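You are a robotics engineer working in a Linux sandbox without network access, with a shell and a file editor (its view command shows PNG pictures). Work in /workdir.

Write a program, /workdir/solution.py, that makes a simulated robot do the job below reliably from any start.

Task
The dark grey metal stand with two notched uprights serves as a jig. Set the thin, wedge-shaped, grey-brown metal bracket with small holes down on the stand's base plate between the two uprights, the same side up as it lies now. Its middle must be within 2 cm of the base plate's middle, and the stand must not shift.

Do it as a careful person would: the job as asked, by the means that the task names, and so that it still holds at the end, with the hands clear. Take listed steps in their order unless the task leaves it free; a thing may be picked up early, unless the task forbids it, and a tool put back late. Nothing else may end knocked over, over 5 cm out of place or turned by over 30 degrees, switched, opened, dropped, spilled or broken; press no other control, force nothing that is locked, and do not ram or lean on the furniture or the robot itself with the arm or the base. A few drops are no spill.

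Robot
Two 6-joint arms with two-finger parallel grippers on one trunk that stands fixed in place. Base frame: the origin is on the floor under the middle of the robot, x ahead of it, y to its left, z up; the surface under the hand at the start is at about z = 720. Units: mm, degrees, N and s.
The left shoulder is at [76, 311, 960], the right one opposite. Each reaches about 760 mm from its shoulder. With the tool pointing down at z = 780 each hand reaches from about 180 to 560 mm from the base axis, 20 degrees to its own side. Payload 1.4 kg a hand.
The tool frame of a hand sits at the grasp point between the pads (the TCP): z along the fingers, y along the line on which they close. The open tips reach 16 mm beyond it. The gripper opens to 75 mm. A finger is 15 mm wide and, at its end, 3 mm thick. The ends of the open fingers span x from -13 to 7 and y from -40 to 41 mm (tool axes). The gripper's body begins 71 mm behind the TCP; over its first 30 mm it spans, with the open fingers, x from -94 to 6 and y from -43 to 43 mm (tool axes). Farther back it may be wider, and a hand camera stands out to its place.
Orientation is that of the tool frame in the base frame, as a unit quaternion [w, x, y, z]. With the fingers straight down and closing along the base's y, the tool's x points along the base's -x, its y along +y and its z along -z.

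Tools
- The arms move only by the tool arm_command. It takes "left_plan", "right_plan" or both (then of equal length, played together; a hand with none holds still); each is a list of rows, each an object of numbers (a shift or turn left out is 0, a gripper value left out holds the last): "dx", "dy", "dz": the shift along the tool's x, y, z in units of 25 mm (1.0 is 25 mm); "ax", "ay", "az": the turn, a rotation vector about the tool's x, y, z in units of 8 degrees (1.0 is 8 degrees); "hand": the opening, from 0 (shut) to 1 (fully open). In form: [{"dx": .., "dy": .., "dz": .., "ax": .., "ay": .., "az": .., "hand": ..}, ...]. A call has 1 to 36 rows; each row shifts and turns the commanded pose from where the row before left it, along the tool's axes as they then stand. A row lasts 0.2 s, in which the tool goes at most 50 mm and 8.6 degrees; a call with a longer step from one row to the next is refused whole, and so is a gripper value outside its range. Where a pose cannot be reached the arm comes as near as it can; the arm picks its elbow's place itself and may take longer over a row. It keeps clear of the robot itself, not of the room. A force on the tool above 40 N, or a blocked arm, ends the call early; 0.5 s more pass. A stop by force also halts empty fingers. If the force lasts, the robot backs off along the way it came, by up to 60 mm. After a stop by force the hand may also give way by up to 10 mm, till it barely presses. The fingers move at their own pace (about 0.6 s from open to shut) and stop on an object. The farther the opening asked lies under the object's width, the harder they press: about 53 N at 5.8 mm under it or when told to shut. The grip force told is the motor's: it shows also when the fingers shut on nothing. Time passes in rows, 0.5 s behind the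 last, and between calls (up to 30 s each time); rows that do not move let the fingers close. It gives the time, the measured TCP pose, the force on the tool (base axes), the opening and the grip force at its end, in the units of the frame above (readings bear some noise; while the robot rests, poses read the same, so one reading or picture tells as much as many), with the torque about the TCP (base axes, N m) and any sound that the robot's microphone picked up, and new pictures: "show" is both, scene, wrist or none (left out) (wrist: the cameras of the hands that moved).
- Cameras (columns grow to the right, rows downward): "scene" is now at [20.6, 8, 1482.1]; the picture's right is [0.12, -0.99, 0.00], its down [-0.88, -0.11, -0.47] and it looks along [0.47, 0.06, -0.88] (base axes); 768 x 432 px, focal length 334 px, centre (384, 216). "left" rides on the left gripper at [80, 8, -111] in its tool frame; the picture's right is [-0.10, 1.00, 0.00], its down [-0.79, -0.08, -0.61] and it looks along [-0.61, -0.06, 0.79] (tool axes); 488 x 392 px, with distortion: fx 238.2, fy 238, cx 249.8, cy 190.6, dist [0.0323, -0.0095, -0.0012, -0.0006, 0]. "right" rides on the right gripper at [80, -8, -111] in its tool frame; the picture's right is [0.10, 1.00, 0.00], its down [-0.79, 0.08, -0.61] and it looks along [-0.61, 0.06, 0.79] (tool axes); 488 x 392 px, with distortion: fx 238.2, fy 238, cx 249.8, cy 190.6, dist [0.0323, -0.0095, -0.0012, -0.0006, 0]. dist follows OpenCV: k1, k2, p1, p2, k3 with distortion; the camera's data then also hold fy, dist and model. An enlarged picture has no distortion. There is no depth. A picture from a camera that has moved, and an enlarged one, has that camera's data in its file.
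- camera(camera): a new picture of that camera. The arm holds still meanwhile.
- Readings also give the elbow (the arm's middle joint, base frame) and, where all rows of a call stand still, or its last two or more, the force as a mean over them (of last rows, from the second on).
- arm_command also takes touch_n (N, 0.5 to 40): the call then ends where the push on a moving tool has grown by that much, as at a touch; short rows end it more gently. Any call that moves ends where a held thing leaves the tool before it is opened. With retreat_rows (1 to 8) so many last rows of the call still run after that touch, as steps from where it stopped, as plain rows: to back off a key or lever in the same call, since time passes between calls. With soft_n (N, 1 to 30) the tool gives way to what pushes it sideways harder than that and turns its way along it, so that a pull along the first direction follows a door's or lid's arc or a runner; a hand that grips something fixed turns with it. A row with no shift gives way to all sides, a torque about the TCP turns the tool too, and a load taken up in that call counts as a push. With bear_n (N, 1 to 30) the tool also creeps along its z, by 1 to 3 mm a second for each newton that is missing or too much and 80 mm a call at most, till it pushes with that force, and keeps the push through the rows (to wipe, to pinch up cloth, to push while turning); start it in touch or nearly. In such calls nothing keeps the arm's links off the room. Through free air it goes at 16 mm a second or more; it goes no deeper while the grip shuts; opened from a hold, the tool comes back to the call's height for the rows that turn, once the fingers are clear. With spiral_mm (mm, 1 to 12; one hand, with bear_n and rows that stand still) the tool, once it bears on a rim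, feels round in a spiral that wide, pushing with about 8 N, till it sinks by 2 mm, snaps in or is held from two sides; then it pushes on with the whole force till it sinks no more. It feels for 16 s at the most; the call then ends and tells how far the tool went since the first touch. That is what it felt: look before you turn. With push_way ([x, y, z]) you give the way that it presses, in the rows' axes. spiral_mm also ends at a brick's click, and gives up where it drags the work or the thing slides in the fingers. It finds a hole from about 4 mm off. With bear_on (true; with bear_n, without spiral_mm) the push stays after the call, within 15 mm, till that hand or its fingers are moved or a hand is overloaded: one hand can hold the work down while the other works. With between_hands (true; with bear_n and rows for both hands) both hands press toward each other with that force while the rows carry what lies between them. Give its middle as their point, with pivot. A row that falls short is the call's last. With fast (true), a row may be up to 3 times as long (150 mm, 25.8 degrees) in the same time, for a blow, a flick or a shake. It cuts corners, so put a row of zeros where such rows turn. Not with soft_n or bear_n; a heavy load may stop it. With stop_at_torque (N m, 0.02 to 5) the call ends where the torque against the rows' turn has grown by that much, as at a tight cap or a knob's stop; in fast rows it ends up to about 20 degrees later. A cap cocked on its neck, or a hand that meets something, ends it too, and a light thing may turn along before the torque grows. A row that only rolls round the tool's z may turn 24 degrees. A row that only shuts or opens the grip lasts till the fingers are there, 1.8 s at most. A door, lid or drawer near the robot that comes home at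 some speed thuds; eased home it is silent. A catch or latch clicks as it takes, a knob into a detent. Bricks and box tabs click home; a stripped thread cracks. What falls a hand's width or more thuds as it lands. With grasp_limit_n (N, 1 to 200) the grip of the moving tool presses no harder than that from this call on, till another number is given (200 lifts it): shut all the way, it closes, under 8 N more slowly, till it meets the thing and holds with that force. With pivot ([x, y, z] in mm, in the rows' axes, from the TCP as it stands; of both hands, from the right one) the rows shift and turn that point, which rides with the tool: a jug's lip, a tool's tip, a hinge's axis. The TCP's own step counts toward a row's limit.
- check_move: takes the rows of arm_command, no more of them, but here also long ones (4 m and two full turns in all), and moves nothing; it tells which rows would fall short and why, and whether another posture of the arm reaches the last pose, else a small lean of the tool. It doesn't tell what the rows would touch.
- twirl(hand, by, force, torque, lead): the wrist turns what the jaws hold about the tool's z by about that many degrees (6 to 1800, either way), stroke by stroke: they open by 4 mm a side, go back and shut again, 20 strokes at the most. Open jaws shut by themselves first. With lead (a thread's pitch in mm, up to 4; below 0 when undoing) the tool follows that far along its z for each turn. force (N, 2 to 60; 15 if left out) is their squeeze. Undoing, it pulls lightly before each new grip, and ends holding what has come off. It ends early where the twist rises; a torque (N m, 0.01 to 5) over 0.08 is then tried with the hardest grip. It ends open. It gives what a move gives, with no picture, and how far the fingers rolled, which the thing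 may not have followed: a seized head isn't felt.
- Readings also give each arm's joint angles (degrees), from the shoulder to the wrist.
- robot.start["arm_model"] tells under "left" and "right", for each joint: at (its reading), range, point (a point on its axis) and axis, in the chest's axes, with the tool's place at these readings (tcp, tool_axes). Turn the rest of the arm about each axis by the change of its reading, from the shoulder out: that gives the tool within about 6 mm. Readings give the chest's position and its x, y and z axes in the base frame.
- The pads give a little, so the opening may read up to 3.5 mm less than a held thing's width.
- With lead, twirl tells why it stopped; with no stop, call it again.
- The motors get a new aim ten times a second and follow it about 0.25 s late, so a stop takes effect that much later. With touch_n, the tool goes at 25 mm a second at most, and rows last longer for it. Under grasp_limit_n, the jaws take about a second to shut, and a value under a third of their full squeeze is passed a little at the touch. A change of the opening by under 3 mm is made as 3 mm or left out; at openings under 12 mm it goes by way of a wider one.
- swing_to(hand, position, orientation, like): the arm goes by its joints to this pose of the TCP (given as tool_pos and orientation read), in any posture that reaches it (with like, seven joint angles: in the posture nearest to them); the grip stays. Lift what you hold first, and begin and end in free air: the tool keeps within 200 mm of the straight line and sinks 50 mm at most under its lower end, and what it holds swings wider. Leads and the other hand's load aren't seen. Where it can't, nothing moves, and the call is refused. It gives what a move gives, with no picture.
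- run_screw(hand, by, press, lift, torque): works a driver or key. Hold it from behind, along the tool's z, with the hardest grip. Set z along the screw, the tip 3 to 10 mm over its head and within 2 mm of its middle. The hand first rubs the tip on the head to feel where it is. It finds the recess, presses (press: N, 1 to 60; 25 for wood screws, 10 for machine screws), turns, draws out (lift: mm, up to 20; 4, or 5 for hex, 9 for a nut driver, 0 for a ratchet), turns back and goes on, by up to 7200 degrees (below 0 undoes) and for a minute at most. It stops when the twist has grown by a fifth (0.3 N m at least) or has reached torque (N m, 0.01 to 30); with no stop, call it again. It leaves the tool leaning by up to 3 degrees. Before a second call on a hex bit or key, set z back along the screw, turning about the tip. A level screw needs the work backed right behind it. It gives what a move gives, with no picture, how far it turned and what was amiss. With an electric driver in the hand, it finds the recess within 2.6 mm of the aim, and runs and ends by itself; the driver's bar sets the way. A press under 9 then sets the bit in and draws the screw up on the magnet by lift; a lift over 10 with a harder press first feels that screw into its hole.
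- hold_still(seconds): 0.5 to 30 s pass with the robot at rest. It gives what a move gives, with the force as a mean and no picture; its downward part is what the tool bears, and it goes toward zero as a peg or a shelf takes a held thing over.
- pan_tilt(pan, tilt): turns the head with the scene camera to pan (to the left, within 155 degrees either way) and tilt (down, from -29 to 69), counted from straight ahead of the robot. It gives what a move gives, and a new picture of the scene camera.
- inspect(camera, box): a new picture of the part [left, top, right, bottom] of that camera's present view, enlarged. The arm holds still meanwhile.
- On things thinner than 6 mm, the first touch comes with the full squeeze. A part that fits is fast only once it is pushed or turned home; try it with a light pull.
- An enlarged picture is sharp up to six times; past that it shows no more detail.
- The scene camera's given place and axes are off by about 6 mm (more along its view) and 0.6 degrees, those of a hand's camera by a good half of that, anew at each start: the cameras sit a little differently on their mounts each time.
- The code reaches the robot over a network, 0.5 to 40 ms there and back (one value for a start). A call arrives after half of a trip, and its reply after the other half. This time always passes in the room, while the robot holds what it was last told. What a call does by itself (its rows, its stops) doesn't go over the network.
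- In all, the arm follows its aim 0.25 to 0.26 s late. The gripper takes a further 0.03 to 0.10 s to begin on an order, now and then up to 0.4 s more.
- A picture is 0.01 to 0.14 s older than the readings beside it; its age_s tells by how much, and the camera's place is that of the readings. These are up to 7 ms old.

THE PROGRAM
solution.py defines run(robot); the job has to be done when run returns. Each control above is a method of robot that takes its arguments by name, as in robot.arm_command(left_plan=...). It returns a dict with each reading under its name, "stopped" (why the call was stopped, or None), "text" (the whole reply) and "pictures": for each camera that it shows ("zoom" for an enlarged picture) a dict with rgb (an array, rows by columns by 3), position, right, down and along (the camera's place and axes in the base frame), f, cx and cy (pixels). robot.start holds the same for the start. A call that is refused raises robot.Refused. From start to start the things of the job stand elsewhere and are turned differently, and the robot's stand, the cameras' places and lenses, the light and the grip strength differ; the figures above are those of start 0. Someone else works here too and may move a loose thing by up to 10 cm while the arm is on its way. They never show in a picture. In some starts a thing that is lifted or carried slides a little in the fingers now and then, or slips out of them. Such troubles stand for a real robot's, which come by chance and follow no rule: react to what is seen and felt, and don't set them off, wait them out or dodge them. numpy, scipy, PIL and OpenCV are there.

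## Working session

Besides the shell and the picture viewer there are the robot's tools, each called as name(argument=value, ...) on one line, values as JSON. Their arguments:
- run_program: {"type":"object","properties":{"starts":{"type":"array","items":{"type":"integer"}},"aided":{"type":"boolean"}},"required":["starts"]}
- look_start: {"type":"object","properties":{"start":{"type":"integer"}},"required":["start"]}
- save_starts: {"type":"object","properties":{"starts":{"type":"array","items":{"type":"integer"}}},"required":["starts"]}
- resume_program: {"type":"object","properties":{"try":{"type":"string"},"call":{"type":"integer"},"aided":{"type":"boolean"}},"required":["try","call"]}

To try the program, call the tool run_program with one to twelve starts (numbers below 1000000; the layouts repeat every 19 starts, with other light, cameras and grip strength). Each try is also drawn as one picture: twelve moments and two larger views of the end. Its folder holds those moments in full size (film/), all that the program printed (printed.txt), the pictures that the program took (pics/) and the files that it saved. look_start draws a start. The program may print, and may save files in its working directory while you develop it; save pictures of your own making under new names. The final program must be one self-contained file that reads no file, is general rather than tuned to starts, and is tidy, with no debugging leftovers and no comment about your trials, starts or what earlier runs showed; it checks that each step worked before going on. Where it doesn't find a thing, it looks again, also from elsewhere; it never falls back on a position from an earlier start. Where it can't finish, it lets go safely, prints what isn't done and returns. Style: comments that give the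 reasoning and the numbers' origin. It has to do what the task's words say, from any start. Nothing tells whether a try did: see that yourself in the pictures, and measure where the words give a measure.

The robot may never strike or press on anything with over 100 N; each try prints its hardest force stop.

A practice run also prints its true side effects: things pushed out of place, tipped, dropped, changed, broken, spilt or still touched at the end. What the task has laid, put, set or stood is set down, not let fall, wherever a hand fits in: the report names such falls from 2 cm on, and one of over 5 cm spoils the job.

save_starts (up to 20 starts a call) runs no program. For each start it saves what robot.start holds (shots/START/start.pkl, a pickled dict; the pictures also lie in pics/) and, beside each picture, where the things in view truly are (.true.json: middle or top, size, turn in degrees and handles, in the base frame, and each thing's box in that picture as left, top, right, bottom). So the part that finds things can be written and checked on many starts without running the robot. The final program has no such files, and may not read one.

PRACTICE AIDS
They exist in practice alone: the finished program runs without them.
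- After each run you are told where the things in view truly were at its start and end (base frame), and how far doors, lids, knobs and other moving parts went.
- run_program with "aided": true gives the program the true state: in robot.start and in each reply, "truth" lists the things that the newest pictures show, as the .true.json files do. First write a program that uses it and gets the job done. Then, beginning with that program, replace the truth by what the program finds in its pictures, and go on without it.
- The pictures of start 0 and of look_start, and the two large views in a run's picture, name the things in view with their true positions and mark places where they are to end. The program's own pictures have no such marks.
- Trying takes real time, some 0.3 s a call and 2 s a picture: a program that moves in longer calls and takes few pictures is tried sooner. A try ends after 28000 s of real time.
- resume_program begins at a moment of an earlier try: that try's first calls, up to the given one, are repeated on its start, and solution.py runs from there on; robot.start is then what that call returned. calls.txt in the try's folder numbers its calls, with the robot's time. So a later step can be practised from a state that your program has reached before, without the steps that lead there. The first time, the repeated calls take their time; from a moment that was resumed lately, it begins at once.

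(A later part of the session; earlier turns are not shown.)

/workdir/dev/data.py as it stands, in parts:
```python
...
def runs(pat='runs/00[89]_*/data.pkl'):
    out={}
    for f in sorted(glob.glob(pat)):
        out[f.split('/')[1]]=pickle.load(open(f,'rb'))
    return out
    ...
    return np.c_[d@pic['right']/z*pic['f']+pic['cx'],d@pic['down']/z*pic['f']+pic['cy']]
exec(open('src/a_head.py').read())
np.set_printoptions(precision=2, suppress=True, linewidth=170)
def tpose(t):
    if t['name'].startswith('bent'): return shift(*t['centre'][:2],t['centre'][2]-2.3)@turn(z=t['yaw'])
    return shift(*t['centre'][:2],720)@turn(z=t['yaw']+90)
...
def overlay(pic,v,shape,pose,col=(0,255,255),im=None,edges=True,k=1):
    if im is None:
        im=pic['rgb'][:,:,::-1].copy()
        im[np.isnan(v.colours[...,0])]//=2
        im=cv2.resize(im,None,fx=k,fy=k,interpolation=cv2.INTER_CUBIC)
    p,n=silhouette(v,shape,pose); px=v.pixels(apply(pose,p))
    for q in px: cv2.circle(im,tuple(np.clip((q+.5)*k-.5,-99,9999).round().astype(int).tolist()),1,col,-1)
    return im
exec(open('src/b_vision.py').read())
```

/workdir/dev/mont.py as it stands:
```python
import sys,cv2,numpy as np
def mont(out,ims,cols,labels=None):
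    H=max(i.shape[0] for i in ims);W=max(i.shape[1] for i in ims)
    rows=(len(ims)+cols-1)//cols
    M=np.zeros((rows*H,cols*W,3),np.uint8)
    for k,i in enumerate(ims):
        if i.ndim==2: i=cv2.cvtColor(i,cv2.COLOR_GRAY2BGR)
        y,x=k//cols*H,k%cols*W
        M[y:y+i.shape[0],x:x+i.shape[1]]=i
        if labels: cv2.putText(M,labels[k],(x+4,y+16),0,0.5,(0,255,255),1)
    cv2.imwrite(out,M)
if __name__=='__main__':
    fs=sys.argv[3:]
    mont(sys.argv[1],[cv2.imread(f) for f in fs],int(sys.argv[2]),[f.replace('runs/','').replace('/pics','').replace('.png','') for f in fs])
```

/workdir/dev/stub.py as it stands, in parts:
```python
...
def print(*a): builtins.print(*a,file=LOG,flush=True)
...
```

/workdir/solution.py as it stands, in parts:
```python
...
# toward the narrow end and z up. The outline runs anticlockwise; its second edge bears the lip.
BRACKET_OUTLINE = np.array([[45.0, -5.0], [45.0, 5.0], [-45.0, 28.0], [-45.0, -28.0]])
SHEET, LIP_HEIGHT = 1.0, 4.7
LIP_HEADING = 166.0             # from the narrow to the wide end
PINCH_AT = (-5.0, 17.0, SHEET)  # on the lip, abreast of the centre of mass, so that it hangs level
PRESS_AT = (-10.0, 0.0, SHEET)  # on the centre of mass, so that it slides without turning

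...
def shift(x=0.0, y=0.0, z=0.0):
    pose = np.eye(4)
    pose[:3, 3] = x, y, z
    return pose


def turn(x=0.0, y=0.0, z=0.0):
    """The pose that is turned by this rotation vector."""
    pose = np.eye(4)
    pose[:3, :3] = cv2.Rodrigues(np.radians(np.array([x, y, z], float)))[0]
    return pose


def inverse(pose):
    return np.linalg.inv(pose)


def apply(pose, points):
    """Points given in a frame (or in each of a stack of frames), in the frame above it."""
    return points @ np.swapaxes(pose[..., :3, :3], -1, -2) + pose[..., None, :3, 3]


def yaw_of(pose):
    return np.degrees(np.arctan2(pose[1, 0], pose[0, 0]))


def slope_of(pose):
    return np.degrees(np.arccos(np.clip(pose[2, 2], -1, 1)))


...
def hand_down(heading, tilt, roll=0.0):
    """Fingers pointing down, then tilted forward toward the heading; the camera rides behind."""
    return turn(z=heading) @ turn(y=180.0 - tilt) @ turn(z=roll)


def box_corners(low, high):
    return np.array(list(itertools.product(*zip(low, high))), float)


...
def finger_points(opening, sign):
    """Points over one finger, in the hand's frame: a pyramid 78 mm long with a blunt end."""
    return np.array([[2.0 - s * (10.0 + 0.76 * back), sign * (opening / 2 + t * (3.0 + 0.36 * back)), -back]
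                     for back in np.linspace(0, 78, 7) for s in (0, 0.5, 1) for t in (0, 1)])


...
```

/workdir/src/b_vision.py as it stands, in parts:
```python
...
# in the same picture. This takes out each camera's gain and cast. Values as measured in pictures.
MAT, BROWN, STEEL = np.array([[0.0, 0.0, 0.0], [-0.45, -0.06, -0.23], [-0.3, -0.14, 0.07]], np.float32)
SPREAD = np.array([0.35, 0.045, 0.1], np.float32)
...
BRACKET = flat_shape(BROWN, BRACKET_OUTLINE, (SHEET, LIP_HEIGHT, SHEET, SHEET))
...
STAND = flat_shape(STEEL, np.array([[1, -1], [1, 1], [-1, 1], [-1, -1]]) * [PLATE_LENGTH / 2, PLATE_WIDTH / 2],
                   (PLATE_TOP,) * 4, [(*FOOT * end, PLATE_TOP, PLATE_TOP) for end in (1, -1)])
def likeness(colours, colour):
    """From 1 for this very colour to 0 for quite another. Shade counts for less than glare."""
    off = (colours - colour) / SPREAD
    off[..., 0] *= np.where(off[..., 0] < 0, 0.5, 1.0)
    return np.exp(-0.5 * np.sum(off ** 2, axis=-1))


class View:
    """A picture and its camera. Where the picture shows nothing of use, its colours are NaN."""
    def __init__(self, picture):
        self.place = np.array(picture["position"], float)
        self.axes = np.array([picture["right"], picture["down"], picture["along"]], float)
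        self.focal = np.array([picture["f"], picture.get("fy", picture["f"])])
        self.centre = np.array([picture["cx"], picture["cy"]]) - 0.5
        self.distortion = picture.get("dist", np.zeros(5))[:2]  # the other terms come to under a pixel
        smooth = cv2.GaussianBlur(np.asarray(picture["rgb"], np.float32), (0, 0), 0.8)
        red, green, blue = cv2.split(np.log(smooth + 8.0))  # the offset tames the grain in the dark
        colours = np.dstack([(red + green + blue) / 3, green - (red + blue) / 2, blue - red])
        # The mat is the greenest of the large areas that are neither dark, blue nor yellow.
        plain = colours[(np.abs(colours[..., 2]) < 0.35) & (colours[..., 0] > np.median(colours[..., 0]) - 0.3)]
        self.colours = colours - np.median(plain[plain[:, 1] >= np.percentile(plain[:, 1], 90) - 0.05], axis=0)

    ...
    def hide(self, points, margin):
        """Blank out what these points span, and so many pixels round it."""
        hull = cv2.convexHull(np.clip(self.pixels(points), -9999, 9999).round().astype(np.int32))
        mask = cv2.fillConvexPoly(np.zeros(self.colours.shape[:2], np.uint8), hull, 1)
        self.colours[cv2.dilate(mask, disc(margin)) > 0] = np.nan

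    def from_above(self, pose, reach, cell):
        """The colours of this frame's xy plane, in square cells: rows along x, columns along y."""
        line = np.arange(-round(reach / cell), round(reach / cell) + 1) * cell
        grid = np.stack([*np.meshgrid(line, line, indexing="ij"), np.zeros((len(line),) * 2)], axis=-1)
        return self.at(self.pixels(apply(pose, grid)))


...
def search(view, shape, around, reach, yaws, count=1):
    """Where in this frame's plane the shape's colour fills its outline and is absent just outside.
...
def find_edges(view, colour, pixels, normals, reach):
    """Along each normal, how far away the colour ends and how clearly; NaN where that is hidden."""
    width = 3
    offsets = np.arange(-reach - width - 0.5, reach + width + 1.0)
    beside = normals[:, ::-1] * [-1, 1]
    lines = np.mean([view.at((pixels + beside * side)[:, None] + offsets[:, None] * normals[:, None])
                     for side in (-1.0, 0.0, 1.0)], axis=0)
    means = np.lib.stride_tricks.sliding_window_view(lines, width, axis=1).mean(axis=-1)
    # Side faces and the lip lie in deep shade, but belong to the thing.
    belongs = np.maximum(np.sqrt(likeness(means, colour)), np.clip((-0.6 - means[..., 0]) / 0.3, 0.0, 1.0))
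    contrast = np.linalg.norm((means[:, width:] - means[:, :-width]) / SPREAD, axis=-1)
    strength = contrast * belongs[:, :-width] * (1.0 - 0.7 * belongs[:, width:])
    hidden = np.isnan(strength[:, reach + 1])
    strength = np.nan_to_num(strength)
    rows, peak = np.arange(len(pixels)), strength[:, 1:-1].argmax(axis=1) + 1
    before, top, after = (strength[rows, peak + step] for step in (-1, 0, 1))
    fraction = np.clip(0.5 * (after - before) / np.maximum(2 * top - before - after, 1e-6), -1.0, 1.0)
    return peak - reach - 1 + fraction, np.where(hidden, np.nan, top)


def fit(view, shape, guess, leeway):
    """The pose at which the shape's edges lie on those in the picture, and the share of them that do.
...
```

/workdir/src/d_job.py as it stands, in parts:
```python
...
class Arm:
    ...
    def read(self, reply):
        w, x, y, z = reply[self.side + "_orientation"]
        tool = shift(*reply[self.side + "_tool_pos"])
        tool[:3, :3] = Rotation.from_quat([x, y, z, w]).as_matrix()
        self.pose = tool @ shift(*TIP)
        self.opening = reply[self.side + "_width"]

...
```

```bash
cd /workdir && python3 - <<'E'
s=open('src/a_head.py').read()
s=s.replace("[[45.0, -5.0], [45.0, 5.0], [-45.0, 28.0], [-45.0, -28.0]]","[[45.0, -10.5], [45.0, -1.0], [-45.0, 27.7], [-45.0, -27.7]]")
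s=s.replace("LIP_HEADING = 166.0 ","LIP_HEADING = 162.3 ").replace("(-5.0, 17.0, SHEET)","(-5.0, 14.4, SHEET)").replace("(-10.0, 0.0, SHEET)","(-10.0, -1.0, SHEET)")
open('src/a_head.py','w').write(s)
E
cat >> dev/data.py <<'E'
def handview(d):
    v=View(d['pic'])
    for sign in (1,-1): v.hide(apply(d['hand'],finger_points(d['opening'],sign)),6)
    v.hide(apply(d['hand'],box_corners((-99,-75,-87),(1,75,-78))),6)
    return v
E
cat > dev/tv3.py <<'E'
import sys,time; sys.path.insert(0,'dev')
from data import *
R=runs('runs/009_*/data.pkl')
rng=np.random.default_rng(1)
ims=[];lab=[]
def rv(p): return Rotation.from_matrix(p[:3,:3]).as_rotvec(degrees=True)
for k,D in R.items():
    for i,d in enumerate(D):
        if d['tag'] not in('hb','pre0','post0','grip','pre14'): continue
        t=time.time(); v=handview(d); tb=tpose(d['T']['b'])
        g=shift(*rng.normal(0,10,2))@tb
        if d['tag'] in('grip','pre14'): g=d['hand']@inverse(shift(*PINCH_AT)@hand_down(LIP_HEADING-180*(abs(yaw_of(inverse(tb)@d['hand']))>90),slope_of(d['hand']@turn(y=180))))
        sc,c=search(v,BRACKET,g,40,np.arange(-12,13,4))[0]
        b,q=fit(v,BRACKET,c,(10,10,8,4,4,6))
        rel=inverse(b)@d['hand']; tip=(turn(z=-LIP_HEADING)@(rel[:,3]-np.r_[PINCH_AT,0]))[:3]
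        print(k[4:],d['tag'].ljust(5),'%.2f q%.2f'%(sc,q),'fit-truth',(b-tb)[:3,3].round(1),rv(inverse(tb)@b).round(1),'tip',tip.round(1),'%.2fs'%(time.time()-t))
        if k in sys.argv[1:]: ims.append(overlay(d['pic'],v,BRACKET,b)[:260,100:420]);lab.append(d['tag']+' %.2f'%q)
if ims: mont('v/o.png',[cv2.resize(i,None,fx=1.2,fy=1.2) for i in ims],4,lab)
E
python3 dev/tv3.py 009_start31 009_start36
```

```text
start31 hb    0.80 q1.00 fit-truth [ 3.6 -4.7 -1.6] [-0.4  0.5 -1.5] tip [-5.7 27.9 50.9] 0.04s
start31 hb    0.72 q0.96 fit-truth [ 0.3 13.7  3.9] [-2.5  3.2 -4.7] tip [-10.8 -11.8  45.2] 0.04s
start31 hb    0.67 q0.89 fit-truth [-1.4  8.4  5.9] [-2.7  1.9 -4.3] tip [ 0.  -9.5 10.1] 0.03s
start31 pre0  0.68 q0.91 fit-truth [-2.5  8.1  5.2] [-1.1  1.3 -4. ] tip [ 0.7 -9.9  4.1] 0.04s
start31 post0 0.65 q0.96 fit-truth [-1.8  9.3  3.7] [-0.8  3.4 -3.9] tip [-2.4 -0.9  5. ] 0.04s
start31 grip  0.70 q0.95 fit-truth [-3.5  9.2  5.3] [ 0.1 -0.7 -4. ] tip [-0.8 -0.9  4.4] 0.04s
start31 grip  0.68 q0.81 fit-truth [-2.3  3.6  2.8] [ 0.  -1.8 -4.5] tip [-0.4 -0.6  4.3] 0.04s
start31 grip  0.67 q0.72 fit-truth [-5.2  7.2  3.9] [-0.1 -1.7 -4.1] tip [1.3 0.2 3.7] 0.03s
start31 pre14 0.68 q0.86 fit-truth [-5.6  7.7  4.2] [-0.5  2.3 -4.8] tip [ 0.4 -0.2  2.7] 0.04s
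start32 hb    0.75 q0.96 fit-truth [-2.9 -0.4 -0.6] [-2.  -2.1 -1.4] tip [-7.1 -3.  48.4] 0.04s
start32 hb    0.74 q0.96 fit-truth [-1.7 -1.7  0.7] [-2.1 -2.7 -1.7] tip [ 3.6 -1.3 15.4] 0.04s
start32 pre0  0.68 q0.83 fit-truth [-2.5 -2.1  0.7] [-2.  -2.8 -1.4] tip [ 7.9 -0.6 -2.1] 0.04s
start32 post0 0.76 q0.96 fit-truth [-1.3 -1.  -0.9] [-0.7 -1.9 -1.5] tip [ 6.  -1.  -2.3] 0.04s
start32 grip  0.75 q0.96 fit-truth [-0.3 -0.7 -0.5] [-0.7 -4.1 -1.7] tip [ 5.2 -1.2 -0.5] 0.04s
start32 grip  0.78 q1.00 fit-truth [-0.4  1.5 -2.8] [-0.5 -4.2 -2. ] tip [ 4.7 -1.4 -0.3] 0.04s
start32 grip  0.78 q0.80 fit-truth [-0.5  1.3 -3.1] [-0.2 -2.8 -1.4] tip [ 4.3 -1.2 -0.2] 0.04s
start32 pre14 0.79 q0.96 fit-truth [-0.6  0.4 -2.5] [-0.9 -1.2 -1.2] tip [ 4.8 -0.7 -1. ] 0.04s
start33 hb    0.79 q1.00 fit-truth [ 7.8 -0.7  1. ] [ 0.6 -0.3 -1.7] tip [-15.1   2.   46.3] 0.03s
start33 hb    0.74 q0.89 fit-truth [ 5.8 -1.1  3. ] [ 0.6 -1.1 -2. ] tip [-1.8  1.7 12.4] 0.04s
start33 pre0  0.64 q0.82 fit-truth [ 4.  -2.8  4.2] [ 0.7 -1.5 -1.9] tip [ 3.5  2.  -1.4] 0.04s
start33 post0 0.77 q0.94 fit-truth [ 4.2 -1.1  1.9] [ 0.  -1.  -1.6] tip [ 3.4  3.7 -0.2] 0.04s
start33 grip  0.75 q0.89 fit-truth [5.9 1.4 2.1] [ 0.7 -3.1 -1.7] tip [1.5 2.9 1.1] 0.04s
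start33 grip  0.73 q0.83 fit-truth [ 5.9 -1.3 -0.1] [ 0.3 -2.6 -2.2] tip [0.6 3.  1.7] 0.04s
start33 grip  0.76 q0.65 fit-truth [ 4.5 -0.9 -2.1] [ 0.4 -0.  -1.6] tip [0.8 3.5 1.9] 0.03s
start33 pre14 0.74 q0.85 fit-truth [ 3.  -1.7  0.3] [ 0.4 -1.3 -2.2] tip [2.2 3.5 0.4] 0.04s
start34 hb    0.80 q1.00 fit-truth [ 14.1 -11.2   2.3] [ 2.1  1.9 -1.1] tip [-9.8 36.9 46.9] 0.03s
start35 hb    0.80 q0.96 fit-truth [3.8 4.3 2.1] [ 1.  -1.4  0.3] tip [-16.4  12.1  45.8] 0.04s
start35 hb    0.79 q0.98 fit-truth [2.7 5.1 1.9] [ 1.2 -1.7  0.3] tip [-14.3  -9.2  46.5] 0.03s
start35 hb    0.78 q0.92 fit-truth [1.5 5.8 3.3] [ 0.2 -2.2  0.5] tip [-1.2 -7.8 12.1] 0.04s
start35 pre0  0.71 q0.89 fit-truth [0.9 5.1 2.8] [ 0.5 -2.2  0.5] tip [ 2.8 -6.9 -3.3] 0.04s
start35 post0 0.80 q1.00 fit-truth [1.2 6.4 1.5] [-0.  -1.3 -0. ] tip [ 1.5 -3.  -2. ] 0.04s
start35 grip  0.76 q0.82 fit-truth [5.2 6.9 0.2] [-0.3 -2.6  0. ] tip [-1.6 -4.   0.5] 0.04s
start35 grip  0.76 q0.82 fit-truth [ 5.9  6.3 -3.1] [-0.2 -1.8  0.2] tip [-2.9 -4.2  1.5] 0.04s
start35 grip  0.78 q0.61 fit-truth [0.4 1.7 4.3] [0.1 1.5 1.7] tip [ 2.8 -2.9 -7.2] 0.04s
start35 pre14 0.77 q0.87 fit-truth [ 3.   5.2 -3.5] [ 0.5 -0.8  0.2] tip [-0.5 -3.8 -0.3] 0.04s
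start36 hb    0.74 q0.95 fit-truth [6.7 6.6 1.3] [-1.1  3.4 -1.3] tip [-14.5  19.2  48.7] 0.03s
start36 hb    0.80 q0.95 fit-truth [ 2.7 10.1  2.7] [-0.4  1.7 -1.6] tip [ -9.1 -11.3  47.7] 0.04s
start36 hb    0.80 q0.93 fit-truth [0.3 9.1 3.7] [-0.6  1.1 -1.4] tip [ 2.8 -9.9 17.9] 0.03s
start36 pre0  0.74 q0.89 fit-truth [-0.4  8.3  3.3] [-0.6  0.8 -1.4] tip [-1.5 -9.5  2.9] 0.04s
start36 post0 0.76 q0.94 fit-truth [-0.2  8.9  1.4] [-0.3  1.5 -1.8] tip [-3.6  0.7  4.1] 0.04s
start36 grip  0.74 q0.85 fit-truth [-0.5  8.1  4.4] [-0.1 -2.2 -1.9] tip [-2.7  1.2  3. ] 0.04s
start36 grip  0.75 q0.84 fit-truth [0.9 6.1 0.8] [ 0.2 -1.9 -2.3] tip [-3.1  1.1  3.7] 0.03s
start36 grip  0.78 q0.65 fit-truth [0.3 1.9 1.3] [ 0.4 -0.7 -2.3] tip [-1.5  1.7  2. ] 0.04s
start36 pre14 0.77 q0.93 fit-truth [1.  2.8 0.3] [ 0.2  0.2 -2.1] tip [-2.4  1.2  3. ] 0.03s
start37 hb    0.72 q1.00 fit-truth [ 5.6 -0.2 -8.8] [-4.2  0.2  0.5] tip [-11.6  29.4  55.9] 0.04s
start37 hb    0.79 q0.98 fit-truth [ 1.2 -4.  -1. ] [-0.7 -0.5  0.2] tip [-7.9  2.3 48.9] 0.03s
start37 hb    0.71 q0.87 fit-truth [ 0.1 -4.8 -0.7] [-0.4 -0.6  0.2] tip [ 2.8  1.9 15.6] 0.03s
start37 pre0  0.53 q0.70 fit-truth [-1.8 -4.6 -1. ] [-0.5 -0.9  0. ] tip [7.5 3.2 2.5] 0.03s
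start37 post0 0.67 q0.80 fit-truth [-0.1 -5.7 -1.9] [-0.2 -0.9  0.7] tip [8.  2.8 2.7] 0.03s
start37 grip  0.71 q0.90 fit-truth [ 1.2 -5.3 -1.5] [-0.2 -2.2  1. ] tip [6.5 2.3 4. ] 0.03s
start37 grip  0.71 q0.92 fit-truth [ 0.7 -4.  -3.8] [-0.  -2.4  1. ] tip [5.1 2.3 4.9] 0.03s
start37 grip  0.74 q0.61 fit-truth [-0.9 -5.5 -3.3] [ 0.7 -1.3  1.1] tip [7.8 2.7 2.4] 0.03s
start37 pre14 0.69 q0.78 fit-truth [-1.9 -6.7 -2.5] [-0.1 -1.   0.7] tip [8.3 3.4 2.6] 0.03s
start38 hb    0.77 q1.00 fit-truth [-2.  -6.4 -4.4] [-3.2  1.7  2.7] tip [-0.5 27.5 51.1] 0.03s
start38 hb    0.66 q0.99 fit-truth [-2.1  6.6 13.7] [0.1 2.4 3.6] tip [-9.  -9.2 35. ] 0.03s
start38 hb    0.73 q0.92 fit-truth [-3.2  5.5 11.8] [-1.3  2.4  3.9] tip [-1.  -8.6  3.2] 0.03s
start38 pre0  0.72 q0.92 fit-truth [-3.4  5.  10.8] [-1.7  2.3  4. ] tip [ 2.5 -8.4  0.1] 0.03s
start38 post0 0.68 q0.91 fit-truth [-1.2  6.3  9.4] [-0.2  3.3  3.9] tip [1.5 3.4 0.1] 0.03s
start38 grip  0.79 q0.81 fit-truth [-1.5  7.8 11.9] [0.3 0.3 4.4] tip [ 1.8  3.6 -0.6] 0.03s
start38 grip  0.80 q0.70 fit-truth [ 5.1 -2.5  7.5] [-0.3  0.3  4. ] tip [ 1.5  3.8 -0.2] 0.03s
start38 grip  0.78 q0.67 fit-truth [1.6 2.8 7.7] [-0.4 -0.1  4.2] tip [ 2.   3.8 -0.5] 0.03s
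start38 pre14 0.70 q0.81 fit-truth [-1.2  1.   7.7] [0.6 2.3 4. ] tip [ 3.9  4.7 -1.2] 0.03s
start39 hb    0.78 q0.99 fit-truth [-1.4 -4.5  4.2] [ 1.   0.2 -0.7] tip [-0.9 21.8 45.7] 0.03s
start39 hb    0.76 q0.94 fit-truth [-7.2  6.7  5.7] [-1.1  1.5 -1.5] tip [ -1.3 -12.9  44.7] 0.03s
start39 hb    0.72 q0.85 fit-truth [-7.9  5.1  5. ] [-1.1  1.5 -1.5] tip [ 6.6 -9.6 11.6] 0.03s
start39 pre0  0.70 q0.87 fit-truth [-8.3  4.6  3.5] [-1.4  1.9 -1.4] tip [ 11.3 -10.4   2.8] 0.03s
start39 post0 0.69 q0.79 fit-truth [-8.4  5.8  2. ] [-0.4  2.1 -1.2] tip [ 9.4 -4.8  2.6] 0.03s
start39 grip  0.73 q0.76 fit-truth [-7.1  3.   5.4] [-0.3 -1.5 -1.7] tip [10.  -4.3  2.1] 0.03s
start39 grip  0.72 q0.79 fit-truth [-5.7  2.4  1.4] [ 0.  -1.  -1.7] tip [ 8.5 -4.6  3. ] 0.03s
start39 grip  0.68 q0.46 fit-truth [-15.9  -4.7   4.2] [-0.3  0.8 -1.6] tip [21.3  2.   0.2] 0.03s
start39 pre14 0.68 q0.81 fit-truth [-10.6   4.4   2.6] [-0.6  1.  -1.9] tip [11.6 -3.2  1.3] 0.03s
start40 hb    0.81 q0.99 fit-truth [ 5.6 -2.5  2.8] [ 0.6 -0.2  1.2] tip [-9.6 26.3 44.8] 0.03s
start40 hb    0.79 q0.94 fit-truth [-2.3  9.4  2.7] [-1.8 -0.6 -2.4] tip [ -9.8 -12.2  46.8] 0.03s
start40 hb    0.77 q0.89 fit-truth [-2.1  8.9  1.4] [-1.6 -0.4 -2.3] tip [ -0.1 -10.1  14. ] 0.03s
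start40 pre0  0.74 q0.91 fit-truth [-1.7  8.   1. ] [-1.4 -0.2 -2.3] tip [  4.6 -10.2   2.2] 0.03s
start40 post0 0.79 q0.80 fit-truth [-1.4  9.2 -0.5] [-0.8  0.4 -3.1] tip [ 4.1 -3.4  2.7] 0.03s
start40 grip  0.71 q0.55 fit-truth [-5.9  3.5  2.3] [ 0.2 -1.3 -5.2] tip [11.8 -0.7  1.2] 0.03s
start40 grip  0.67 q0.82 fit-truth [ 1.8  6.5 -4. ] [-0.4 -2.  -3. ] tip [ 2.6 -4.1  4.1] 0.03s
start40 grip  0.67 q0.56 fit-truth [-0.4  7.1 -1.2] [ 0.2 -1.2 -2.5] tip [ 4.4 -3.3  2.2] 0.03s
start40 pre14 0.60 q0.72 fit-truth [-1.7  7.6 -2.1] [-0.6 -0.3 -2.7] tip [ 4.6 -3.   2.4] 0.03s
start41 hb    0.79 q1.00 fit-truth [ 2.9 -5.5  1.5] [ 0.5  1.3 -1.1] tip [-2.3 27.2 47.2] 0.03s
start41 hb    0.71 q0.95 fit-truth [ 7.1  6.  -3.1] [ 0.  -1.9 -1.8] tip [-16.5  -3.9  51.8] 0.03s
start41 hb    0.59 q0.78 fit-truth [ 6.4  4.7 -1.9] [-0.3 -2.1 -2. ] tip [-6.2 -2.4 18.2] 0.03s
start41 pre0  0.48 q0.44 fit-truth [ 5.2  4.2 -1.3] [-0.9 -2.2 -1.8] tip [-1.7 -4.9 -0.8] 0.03s
start41 post0 0.56 q0.64 fit-truth [ 4.4  3.9 -1.9] [ 0.2 -2.6 -3.2] tip [-1.3 -2.3 -1.3] 0.03s
start41 grip  0.60 q0.52 fit-truth [ 7.   8.2 -2.8] [-0.1 -4.  -2.8] tip [-5.6 -3.3  1.3] 0.03s
start41 grip  0.69 q0.80 fit-truth [10.1  8.2 -5.1] [-0.  -3.2 -2.1] tip [-8.3 -3.8  2.5] 0.03s
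start41 grip  0.73 q0.65 fit-truth [ 7.9  6.8 -5.2] [ 0.7 -1.7 -2. ] tip [-6.  -3.   1.1] 0.03s
start41 pre14 0.58 q0.54 fit-truth [ 7.   6.2 -5.7] [-0.2 -0.5 -2.2] tip [-5.  -2.1  1.4] 0.03s
start42 hb    0.78 q0.96 fit-truth [ 3.  -2.3 -1.8] [ 0.8 -1.6  0.4] tip [-11.5  -2.3  50.5] 0.03s
start42 hb    0.78 q0.94 fit-truth [ 2.  -0.4 -0.3] [ 0.7 -2.1  0.4] tip [-0.5 -1.3 14. ] 0.03s
start42 pre0  0.72 q0.83 fit-truth [ 1.5 -1.4  0.4] [ 0.6 -2.6  0.4] tip [ 5.6 -0.3 -1.8] 0.03s
start42 post0 0.82 q0.98 fit-truth [ 2.4 -0.1 -1.4] [ 0.  -1.7  0.7] tip [ 4.2 -0.9 -0.7] 0.03s
start42 grip  0.80 q0.93 fit-truth [ 2.6  1.1 -2. ] [-0.5 -2.3  0.8] tip [ 3.2 -1.1  1.1] 0.03s
start42 grip  0.80 q0.98 fit-truth [ 2.2  0.5 -2.6] [-0.3 -3.8  0.6] tip [ 3.9 -1.3  0.3] 0.03s
start42 grip  0.82 q0.70 fit-truth [ 2.2  0.5 -3.8] [-0.2 -1.4  1.1] tip [ 3.2 -1.   1. ] 0.03s
start42 pre14 0.79 q0.98 fit-truth [ 1.  -0.3 -2.6] [-0.1 -2.5  0.8] tip [ 5.  -0.6 -0.7] 0.03s
```

View /workdir/v/o.png

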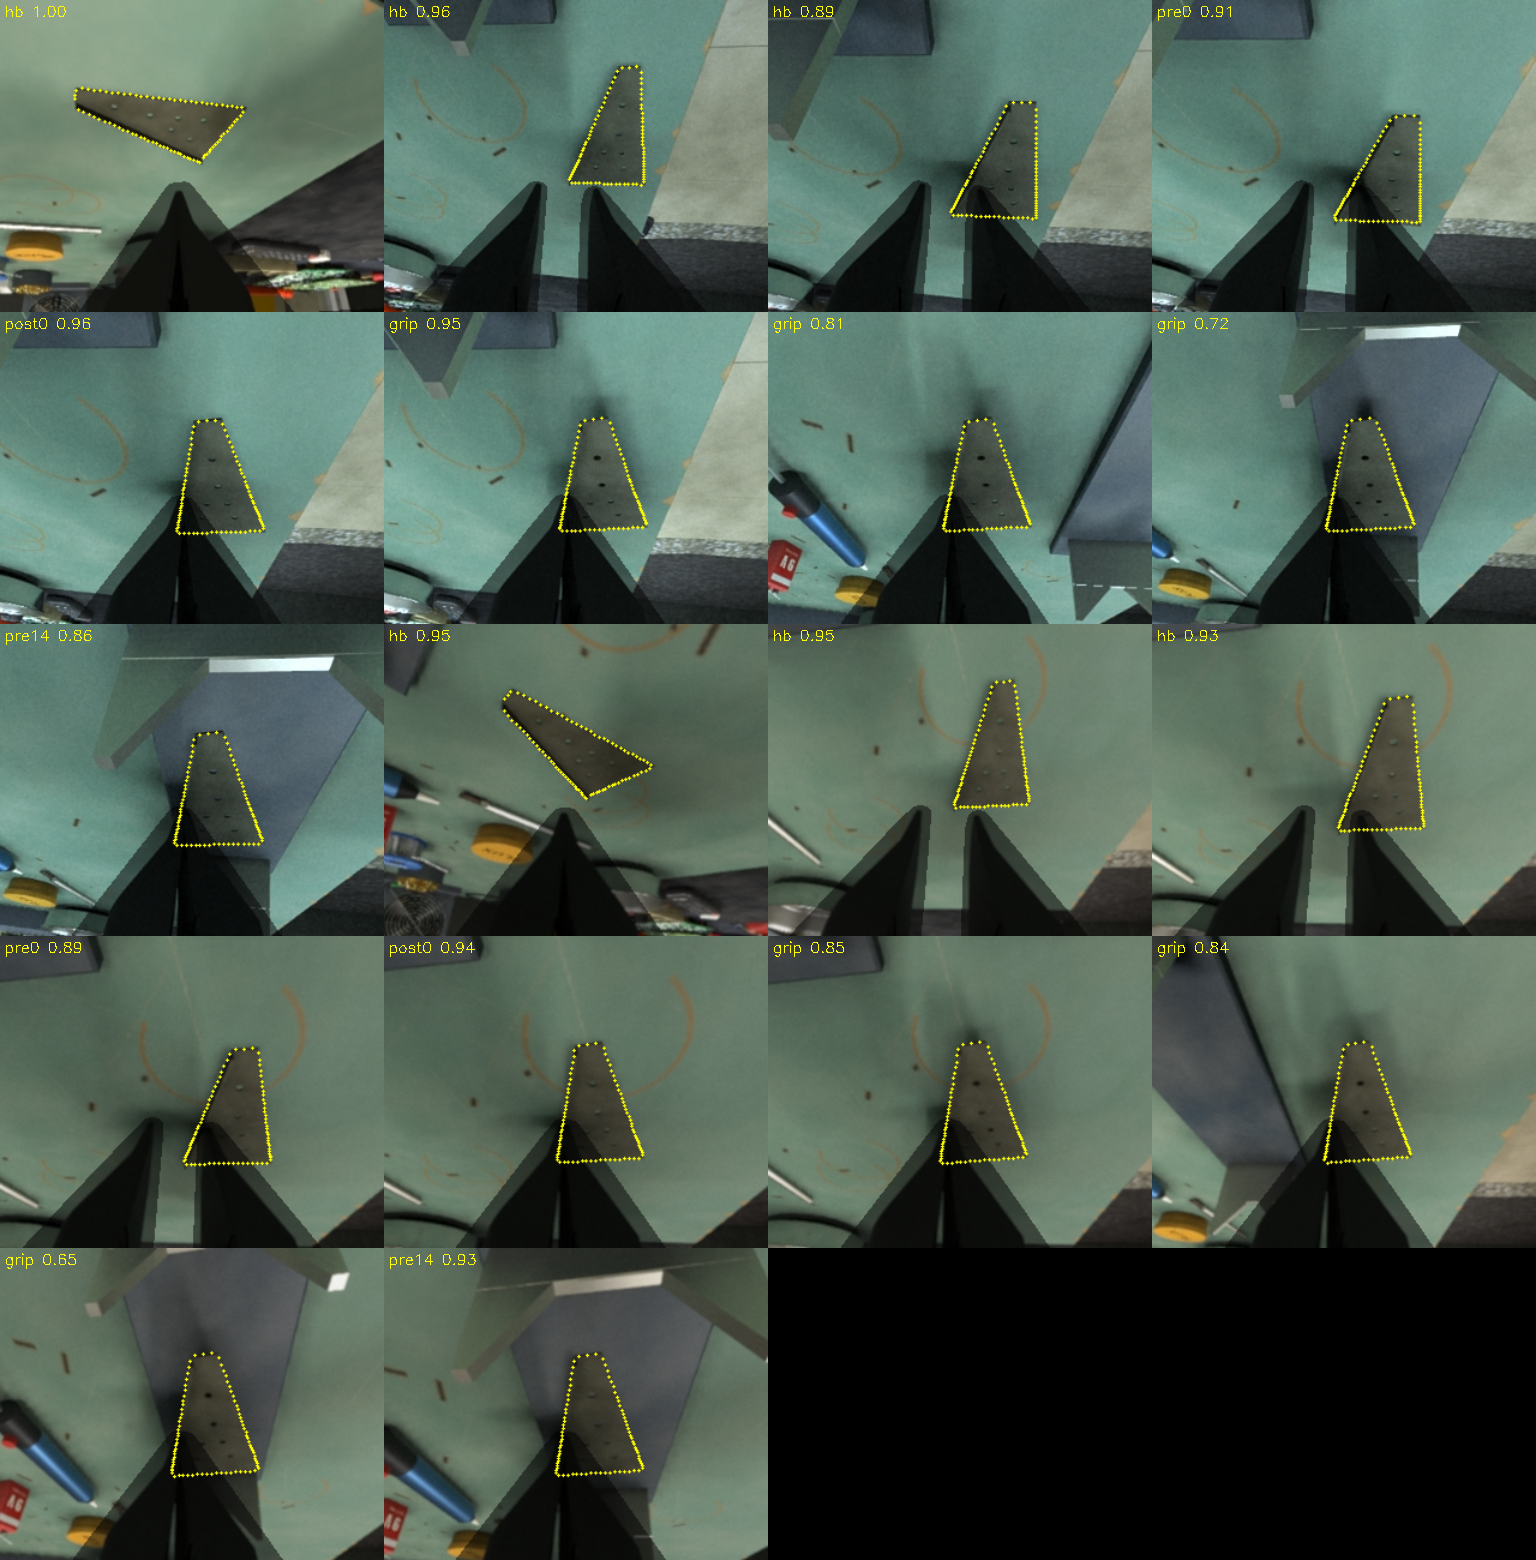

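```bash
cd /workdir && cat > dev/tv4.py <<'E'
import sys,time; sys.path.insert(0,'dev')
from data import *
R=runs()
rng=np.random.default_rng(1)
L=[];C=[]
for k,D in R.items():
    for i,d in enumerate(D):
        if d['tag'] not in('hb','pre0','post0','grip','pre14'): continue
        v=handview(d); tb=tpose(d['T']['b'])
        g=shift(*rng.normal(0,10,2))@tb
        sc,c=search(v,BRACKET,g,40,np.arange(-12,13,4))[0]
        b,q=fit(v,BRACKET,c,(10,10,8,4,4,6))
        ins=v.from_above(b@shift(0,-3,1),8,1).reshape(-1,3); C.append(np.nanmedian(ins,0))
        like=np.nan_to_num(likeness(v.colours,BROWN))
        im=np.vstack([overlay(d['pic'],v,BRACKET,b)[30:230,130:400],cv2.cvtColor((like*255).astype(np.uint8),8)[30:230,130:400]])
        L.append((q*sc,im,k[4:]+' '+d['tag']+' %.2f %.2f'%(sc,q),C[-1]))
L.sort(key=lambda l:l[0])
for l in L[:12]: print(l[2],l[3])
C=np.array(C);print(np.nanpercentile(C,[0,5,50,95,100],axis=0))
mont('v/o.png',[l[1] for l in L[:12]],6,[l[2] for l in L[:12]])
E
python3 dev/tv4.py
```

```text
start21 grip 0.71 0.31 [-0.9  -0.07 -0.21]
start41 pre0 0.48 0.46 [-0.53 -0.1  -0.2 ]
start41 pre14 0.51 0.50 [-0.69 -0.06 -0.19]
start20 grip 0.70 0.36 [-0.78 -0.07 -0.21]
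start41 grip 0.57 0.52 [-0.53 -0.09 -0.22]
start39 grip 0.70 0.48 [-0.73 -0.08 -0.2 ]
start41 post0 0.56 0.62 [-0.53 -0.09 -0.22]
start37 pre0 0.53 0.70 [-0.69 -0.09 -0.24]
start40 grip 0.68 0.56 [-0.62 -0.08 -0.19]
start25 grip 0.69 0.58 [-0.73 -0.07 -0.21]
start38 grip 0.70 0.61 [-0.76 -0.06 -0.21]
start29 grip 0.67 0.65 [-0.71 -0.08 -0.23]
[[-0.9  -0.1  -0.26]
 [-0.78 -0.08 -0.24]
 [-0.6  -0.07 -0.22]
 [-0.41 -0.06 -0.2 ]
 [-0.36 -0.05 -0.18]]
```

View /workdir/v/o.png

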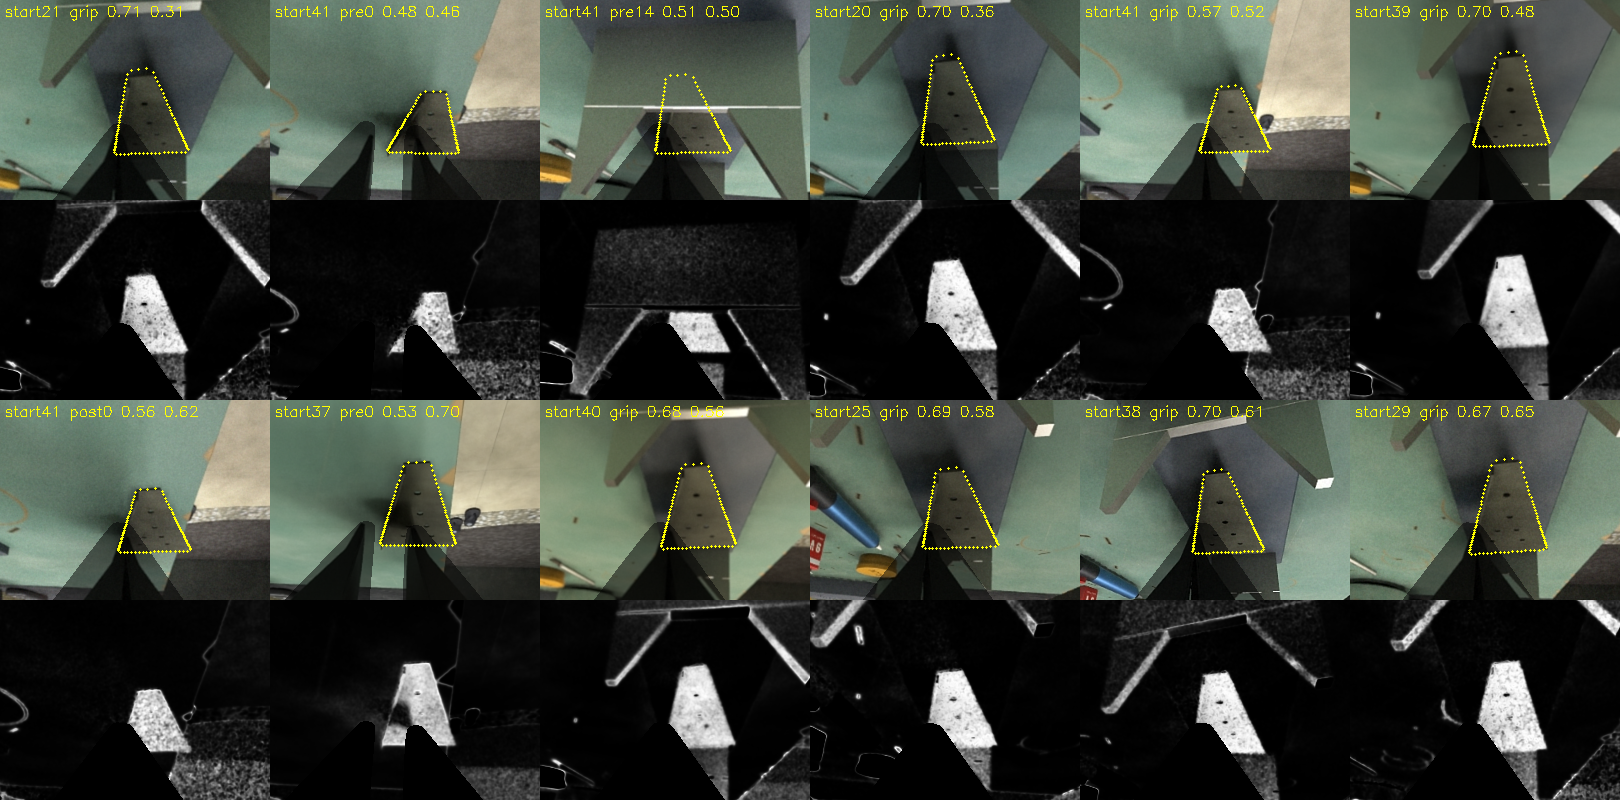

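```bash
cd /workdir && python3 - <<'E'
s=open('src/b_vision.py').read()
old=s[s.index("    # Side faces and the lip lie"):s.index("    hidden = np.isnan(strength")]
new='''    like = np.sqrt(likeness(means, colour))
    shaded = np.clip((-0.6 - means[..., 0]) / 0.3, 0.0, 1.0)  # side faces and the lip are nearly black
    contrast = np.linalg.norm((means[:, width:] - means[:, :-width]) / SPREAD, axis=-1)
    strength = contrast * np.maximum(like, shaded)[:, :-width] * (1.0 - 0.8 * like[:, width:])
'''
s=s.replace(old,new).replace("[-0.45, -0.06, -0.23]","[-0.5, -0.07, -0.22]").replace("(0, 0), 0.8)","(0, 0), 1.0)")
open('src/b_vision.py','w').write(s)
E
python3 dev/tv4.py | head -12; cat > dev/tv5.py <<'E'
import sys,time; sys.path.insert(0,'dev')
from data import *
R=runs()
rng=np.random.default_rng(1)
def rv(p): return Rotation.from_matrix(p[:3,:3]).as_rotvec(degrees=True)
ims=[];lab=[]
for k,D in R.items():
    n=0
    for i,d in enumerate(D):
        if d['tag'] not in('grip',): continue
        n+=1
        if n==1: continue
        v=handview(d); tb=tpose(d['T']['b']); ts=tpose(d['T']['s'])
        sc,c=search(v,BRACKET,tb,20,np.arange(-12,13,4))[0]
        b,q=fit(v,BRACKET,c,(10,10,8,4,4,6))
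        v.hide(apply(b,np.array([[*p,z] for p in BRACKET_OUTLINE for z in (0,LIP_HEIGHT)])),3)
        g=shift(*rng.normal(0,5,2))@shift(*(b-tb)[:3,3])@ts
        sc,c=search(v,STAND,g,30,np.arange(-6,7,3))[0]
        s,qs=fit(v,STAND,c,(10,10,6,3,3,4))
        s2,qs2=fit(v,STAND,g,(6,6,4,3,3,3))
        T=(inverse(ts)@tb)[:3,3]
        print(k[4:],n,'%.2f'%sc,(inverse(ts)@c)[:2,3].round(0),'q%.2f'%qs,((inverse(s)@b)[:3,3]-T).round(1),rv(inverse(ts)@s).round(1),'| q%.2f'%qs2,((inverse(s2)@b)[:3,3]-T).round(1),rv(inverse(ts)@s2).round(1))
        ims.append(overlay(d['pic'],v,STAND,s)[:280]);lab.append(k[4:]+' %d'%n)
mont('v/o.png',ims[22:38],4,lab[22:38])
E
python3 dev/tv5.py
```

```text
start41 pre0 0.53 0.54 [-0.54 -0.1  -0.2 ]
start41 pre14 0.54 0.60 [-0.68 -0.06 -0.19]
start41 grip 0.61 0.56 [-0.53 -0.09 -0.22]
start41 post0 0.61 0.66 [-0.53 -0.09 -0.22]
start37 pre0 0.59 0.82 [-0.69 -0.09 -0.24]
start24 grip 0.65 0.78 [-0.68 -0.07 -0.23]
start41 grip 0.72 0.71 [-0.71 -0.06 -0.2 ]
start41 hb 0.64 0.85 [-0.44 -0.08 -0.23]
start22 grip 0.72 0.77 [-0.78 -0.06 -0.22]
start24 grip 0.66 0.83 [-0.84 -0.06 -0.21]
start40 pre14 0.66 0.83 [-0.5  -0.08 -0.19]
start37 grip 0.74 0.76 [-0.8  -0.06 -0.22]
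start20 2 0.68 [-10.  -1.] q0.62 [ 0.1 -4.6 -5.4] [-2.  -1.5 -0.7] | q0.62 [-4.8 -5.  -3.2] [-1.2 -1.3 -0.5]
start20 3 0.58 [-13.   2.] q0.75 [10.2 -1.7  1.9] [-0.  -1.5 -1.1] | q0.75 [ 4.1 -1.6  1.9] [ 0.2 -1.5 -1.1]
start21 2 0.69 [-9.  2.] q0.60 [ 7.2 -4.5 -6.7] [-1.9 -0.1 -2. ] | q0.64 [-3.9 -5.3 -2.7] [-0.3  0.4 -1.7]
start21 3 0.55 [-3.  2.] q0.71 [-0.1 -0.9  3.3] [-0.   0.5 -2.1] | q0.71 [-0.1 -1.1  3.3] [-0.2  0.7 -2. ]
start22 2 0.57 [-24.  -2.] q0.65 [14.1 -1.1 -6.2] [ 3.6  1.  -2.3] | q0.64 [-5.   1.5  1.6] [ 1.   1.7 -2.8]
start22 3 0.62 [-27.   1.] q0.81 [22.9 -1.   6.9] [ 0.2  1.9 -2.2] | q0.89 [-3.2 -0.8  6.8] [ 0.4  1.9 -2.2]
start23 2 0.66 [-35.  -4.] q0.60 [23.2 -4.5 -0.1] [-2.3  1.3  0.8] | q0.60 [-0.9 -4.4 -1.9] [-2.8  1.7  0.9]
start23 3 0.58 [26. -3.] q0.78 [-31.1   0.7   5.1] [0.2 1.9 1.1] | q0.85 [-1.4  0.8  5. ] [0.4 2.  1.1]
start24 2 0.62 [-30. -12.] q0.67 [20.  -0.6 -7.6] [2.4 2.  1. ] | q0.69 [-1.5  2.3 -0.1] [ 0.   3.3 -0.2]
start24 3 0.57 [-22.  -6.] q0.80 [15.2  0.1  4.1] [0.2 3.4 0.5] | q0.84 [1.  0.4 3.9] [0.6 3.6 0.5]
start25 2 0.62 [-30.  -2.] q0.65 [16.9 -1.5 -9.2] [ 4.6  1.1 -0.5] | q0.68 [-1.5  1.6 -0.7] [ 1.9  1.5 -0.8]
start25 3 0.60 [21. -3.] q0.86 [-26.7  -0.5   7.1] [ 0.4  1.3 -0.2] | q0.86 [-8.9 -0.   6.9] [ 0.9  1.3 -0.2]
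start26 2 0.73 [-13.   2.] q0.55 [15.4 -3.4  0.1] [-1.  -0.7  2.8] | q0.57 [14.1 -3.2  1.3] [-0.4 -0.6  2.8]
start26 3 0.70 [-15.   7.] q0.82 [23.  -0.2  2.7] [ 0.  -1.6  1.9] | q0.80 [ 2.4 -0.3  2.6] [-0.1 -1.7  1.9]
start27 2 0.68 [-12.   3.] q0.56 [19.  -3.1  2. ] [-2.7  0.8  2.7] | q0.58 [-7.6 -1.7 -4.8] [-4.9  0.1  2.2]
start27 3 0.62 [-8.  6.] q0.81 [20.7  0.   4.6] [-0.2 -1.8 -0.1] | q0.77 [-2.8 -0.   4.3] [-0.4 -2.1 -0.2]
start28 2 0.60 [-19.   6.] q0.59 [18.9  2.   1.2] [ 1.4 -0.9 -3.1] | q0.59 [-7.3  1.5 -1.8] [ 2.4 -1.  -3. ]
start28 3 0.60 [-20.   4.] q0.80 [19.9 -0.3  4. ] [-0.  -0.7 -2.3] | q0.80 [-4.1 -0.3  3.9] [-0.  -0.8 -2.2]
start29 2 0.68 [-31.   3.] q0.56 [25.6 -5.5 -1. ] [-1.1  1.  -2.1] | q0.59 [ 6.9 -4.4 -4.9] [-2.2  2.1 -1.4]
start29 3 0.54 [25. -0.] q0.80 [-32.   -1.6   4.4] [-0.   2.5 -1.4] | q0.80 [-2.4 -1.7  4.3] [-0.1  2.6 -1.3]
start30 2 0.61 [-25.   8.] q0.65 [20.3  1.6  0.7] [ 2.  -1.3 -2.5] | q0.64 [ 2.6  0.7 -2.5] [ 3.1 -1.6 -2.2]
start30 3 0.62 [13.  2.] q0.91 [-17.6  -0.8   3.5] [ 0.  -1.5 -1.7] | q0.94 [ 4.2 -0.7  3.5] [ 0.2 -1.4 -1.7]
start31 2 0.57 [11.  5.] q0.62 [-10.8  -1.6  -4.3] [-0.4 -1.4 -1.1] | q0.61 [ 2.  -2.3  0.1] [ 1.2 -0.9 -0.5]
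start31 3 0.67 [-16.  11.] q0.79 [21.6 -1.2  1.8] [-0.2 -2.8 -3.6] | q0.73 [ 3.3 -1.2  1.9] [-0.2 -2.5 -3.4]
start32 2 0.64 [-16.   2.] q0.61 [17.8 -2.6 -0.7] [1.1 1.1 0.1] | q0.60 [-6.5 -2.5 -0.5] [1.3 1.4 0.1]
start32 3 0.60 [26.  3.] q0.83 [-28.7  -2.3   3.8] [-0.1  1.5 -1.3] | q0.84 [ 1.  -2.3  3.8] [-0.1  1.5 -1.3]
start33 2 0.66 [-25.  -5.] q0.66 [21.7  1.5 -0.2] [ 0.4  1.  -2. ] | q0.66 [-4.2  1.9  1. ] [-0.   1.1 -2. ]
start33 3 0.69 [18. -4.] q0.89 [-19.9   0.8   4.5] [ 0.2  1.3 -1.4] | q0.88 [-0.2  1.   4.5] [ 0.4  1.4 -1.3]
start35 2 0.59 [-15.  -3.] q0.64 [21.6  2.3 -0.4] [-0.8  1.7  0.2] | q0.65 [-3.8  2.5  0.3] [-1.   1.7  0.1]
start35 3 0.61 [19.  0.] q0.85 [-21.2   1.5   9.1] [0.4 1.8 0.5] | q0.85 [4.4 1.9 8.9] [0.8 2.  0.5]
start36 2 0.69 [-18.   6.] q0.70 [24.5  3.8  1.2] [ 2.1 -2.9 -0.1] | q0.70 [ 1.8  3.5 -0.4] [ 2.7 -3.   0. ]
start36 3 0.67 [-3.  1.] q0.90 [3.9 0.  5.5] [ 0.  -0.9 -1.4] | q0.89 [7.9 0.1 5.4] [ 0.1 -0.9 -1.4]
start37 2 0.63 [-32.  -2.] q0.66 [17.5 -1.5 -8.7] [4.6 0.1 0.7] | q0.67 [-0.4  1.5 -1.3] [2.2 0.6 0.3]
start37 3 0.64 [-10.  -3.] q0.91 [2.2 0.8 7. ] [0.4 0.6 0.9] | q0.92 [-3.9  1.3  6.8] [0.9 0.6 0.9]
start38 2 0.51 [-26.  -9.] q0.49 [11.5 -2.4  0.6] [-2.5  0.1  5.9] | q0.56 [-6.3 -2.8 -2.2] [-4.3 -1.7  5.2]
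start38 3 0.50 [-1.  2.] q0.72 [1.5 1.8 1.9] [ 0.5 -3.1  4.5] | q0.69 [-2.2  1.6  1.9] [ 0.2 -3.   4.4]
start39 2 0.67 [-16.   5.] q0.60 [ 5.  -3.6 -7.9] [-3.8 -1.2 -0.8] | q0.60 [-1.1 -4.7 -4.6] [-2.7 -1.2 -0.8]
start39 3 0.52 [-11.  11.] q0.77 [ 8.6 -0.6  3.4] [-0.1 -1.5 -1.2] | q0.77 [-3.3 -0.7  3.3] [-0.3 -1.5 -1.2]
start40 2 0.50 [-3.  3.] q0.56 [ 5.2 -4.6 -6.3] [-2.2 -0.3 -1.8] | q0.54 [ 6.9 -4.3 -7.2] [-2.5 -0.2 -1.7]
start40 3 0.43 [3. 8.] q0.66 [ 0.4 -2.3  4.9] [-0.1 -0.2 -2.2] | q0.68 [ 2.1 -2.3  4.8] [-0.2 -0.1 -2.1]
start41 2 0.54 [-15.   1.] q0.58 [12.9 -0.3 -5.4] [ 3.2  1.1 -2.1] | q0.58 [-6.2  1.9  2. ] [ 0.6  2.  -2.7]
start41 3 0.54 [10.  2.] q0.78 [-7.1 -1.4  6.2] [ 0.1  2.1 -2.2] | q0.74 [ 8.5 -1.4  6.1] [ 0.1  2.3 -2.1]
start42 2 0.59 [-23.  -2.] q0.64 [ 9.9 -4.6 -5.5] [-4.4  0.4  0.3] | q0.66 [-5.6 -4.8 -0.1] [-2.1  2.6  1.3]
start42 3 0.55 [18.  1.] q0.80 [-20.4   0.6   5.5] [0.1 1.8 0.9] | q0.80 [1.4 0.7 5.4] [0.2 1.8 0.9]
```

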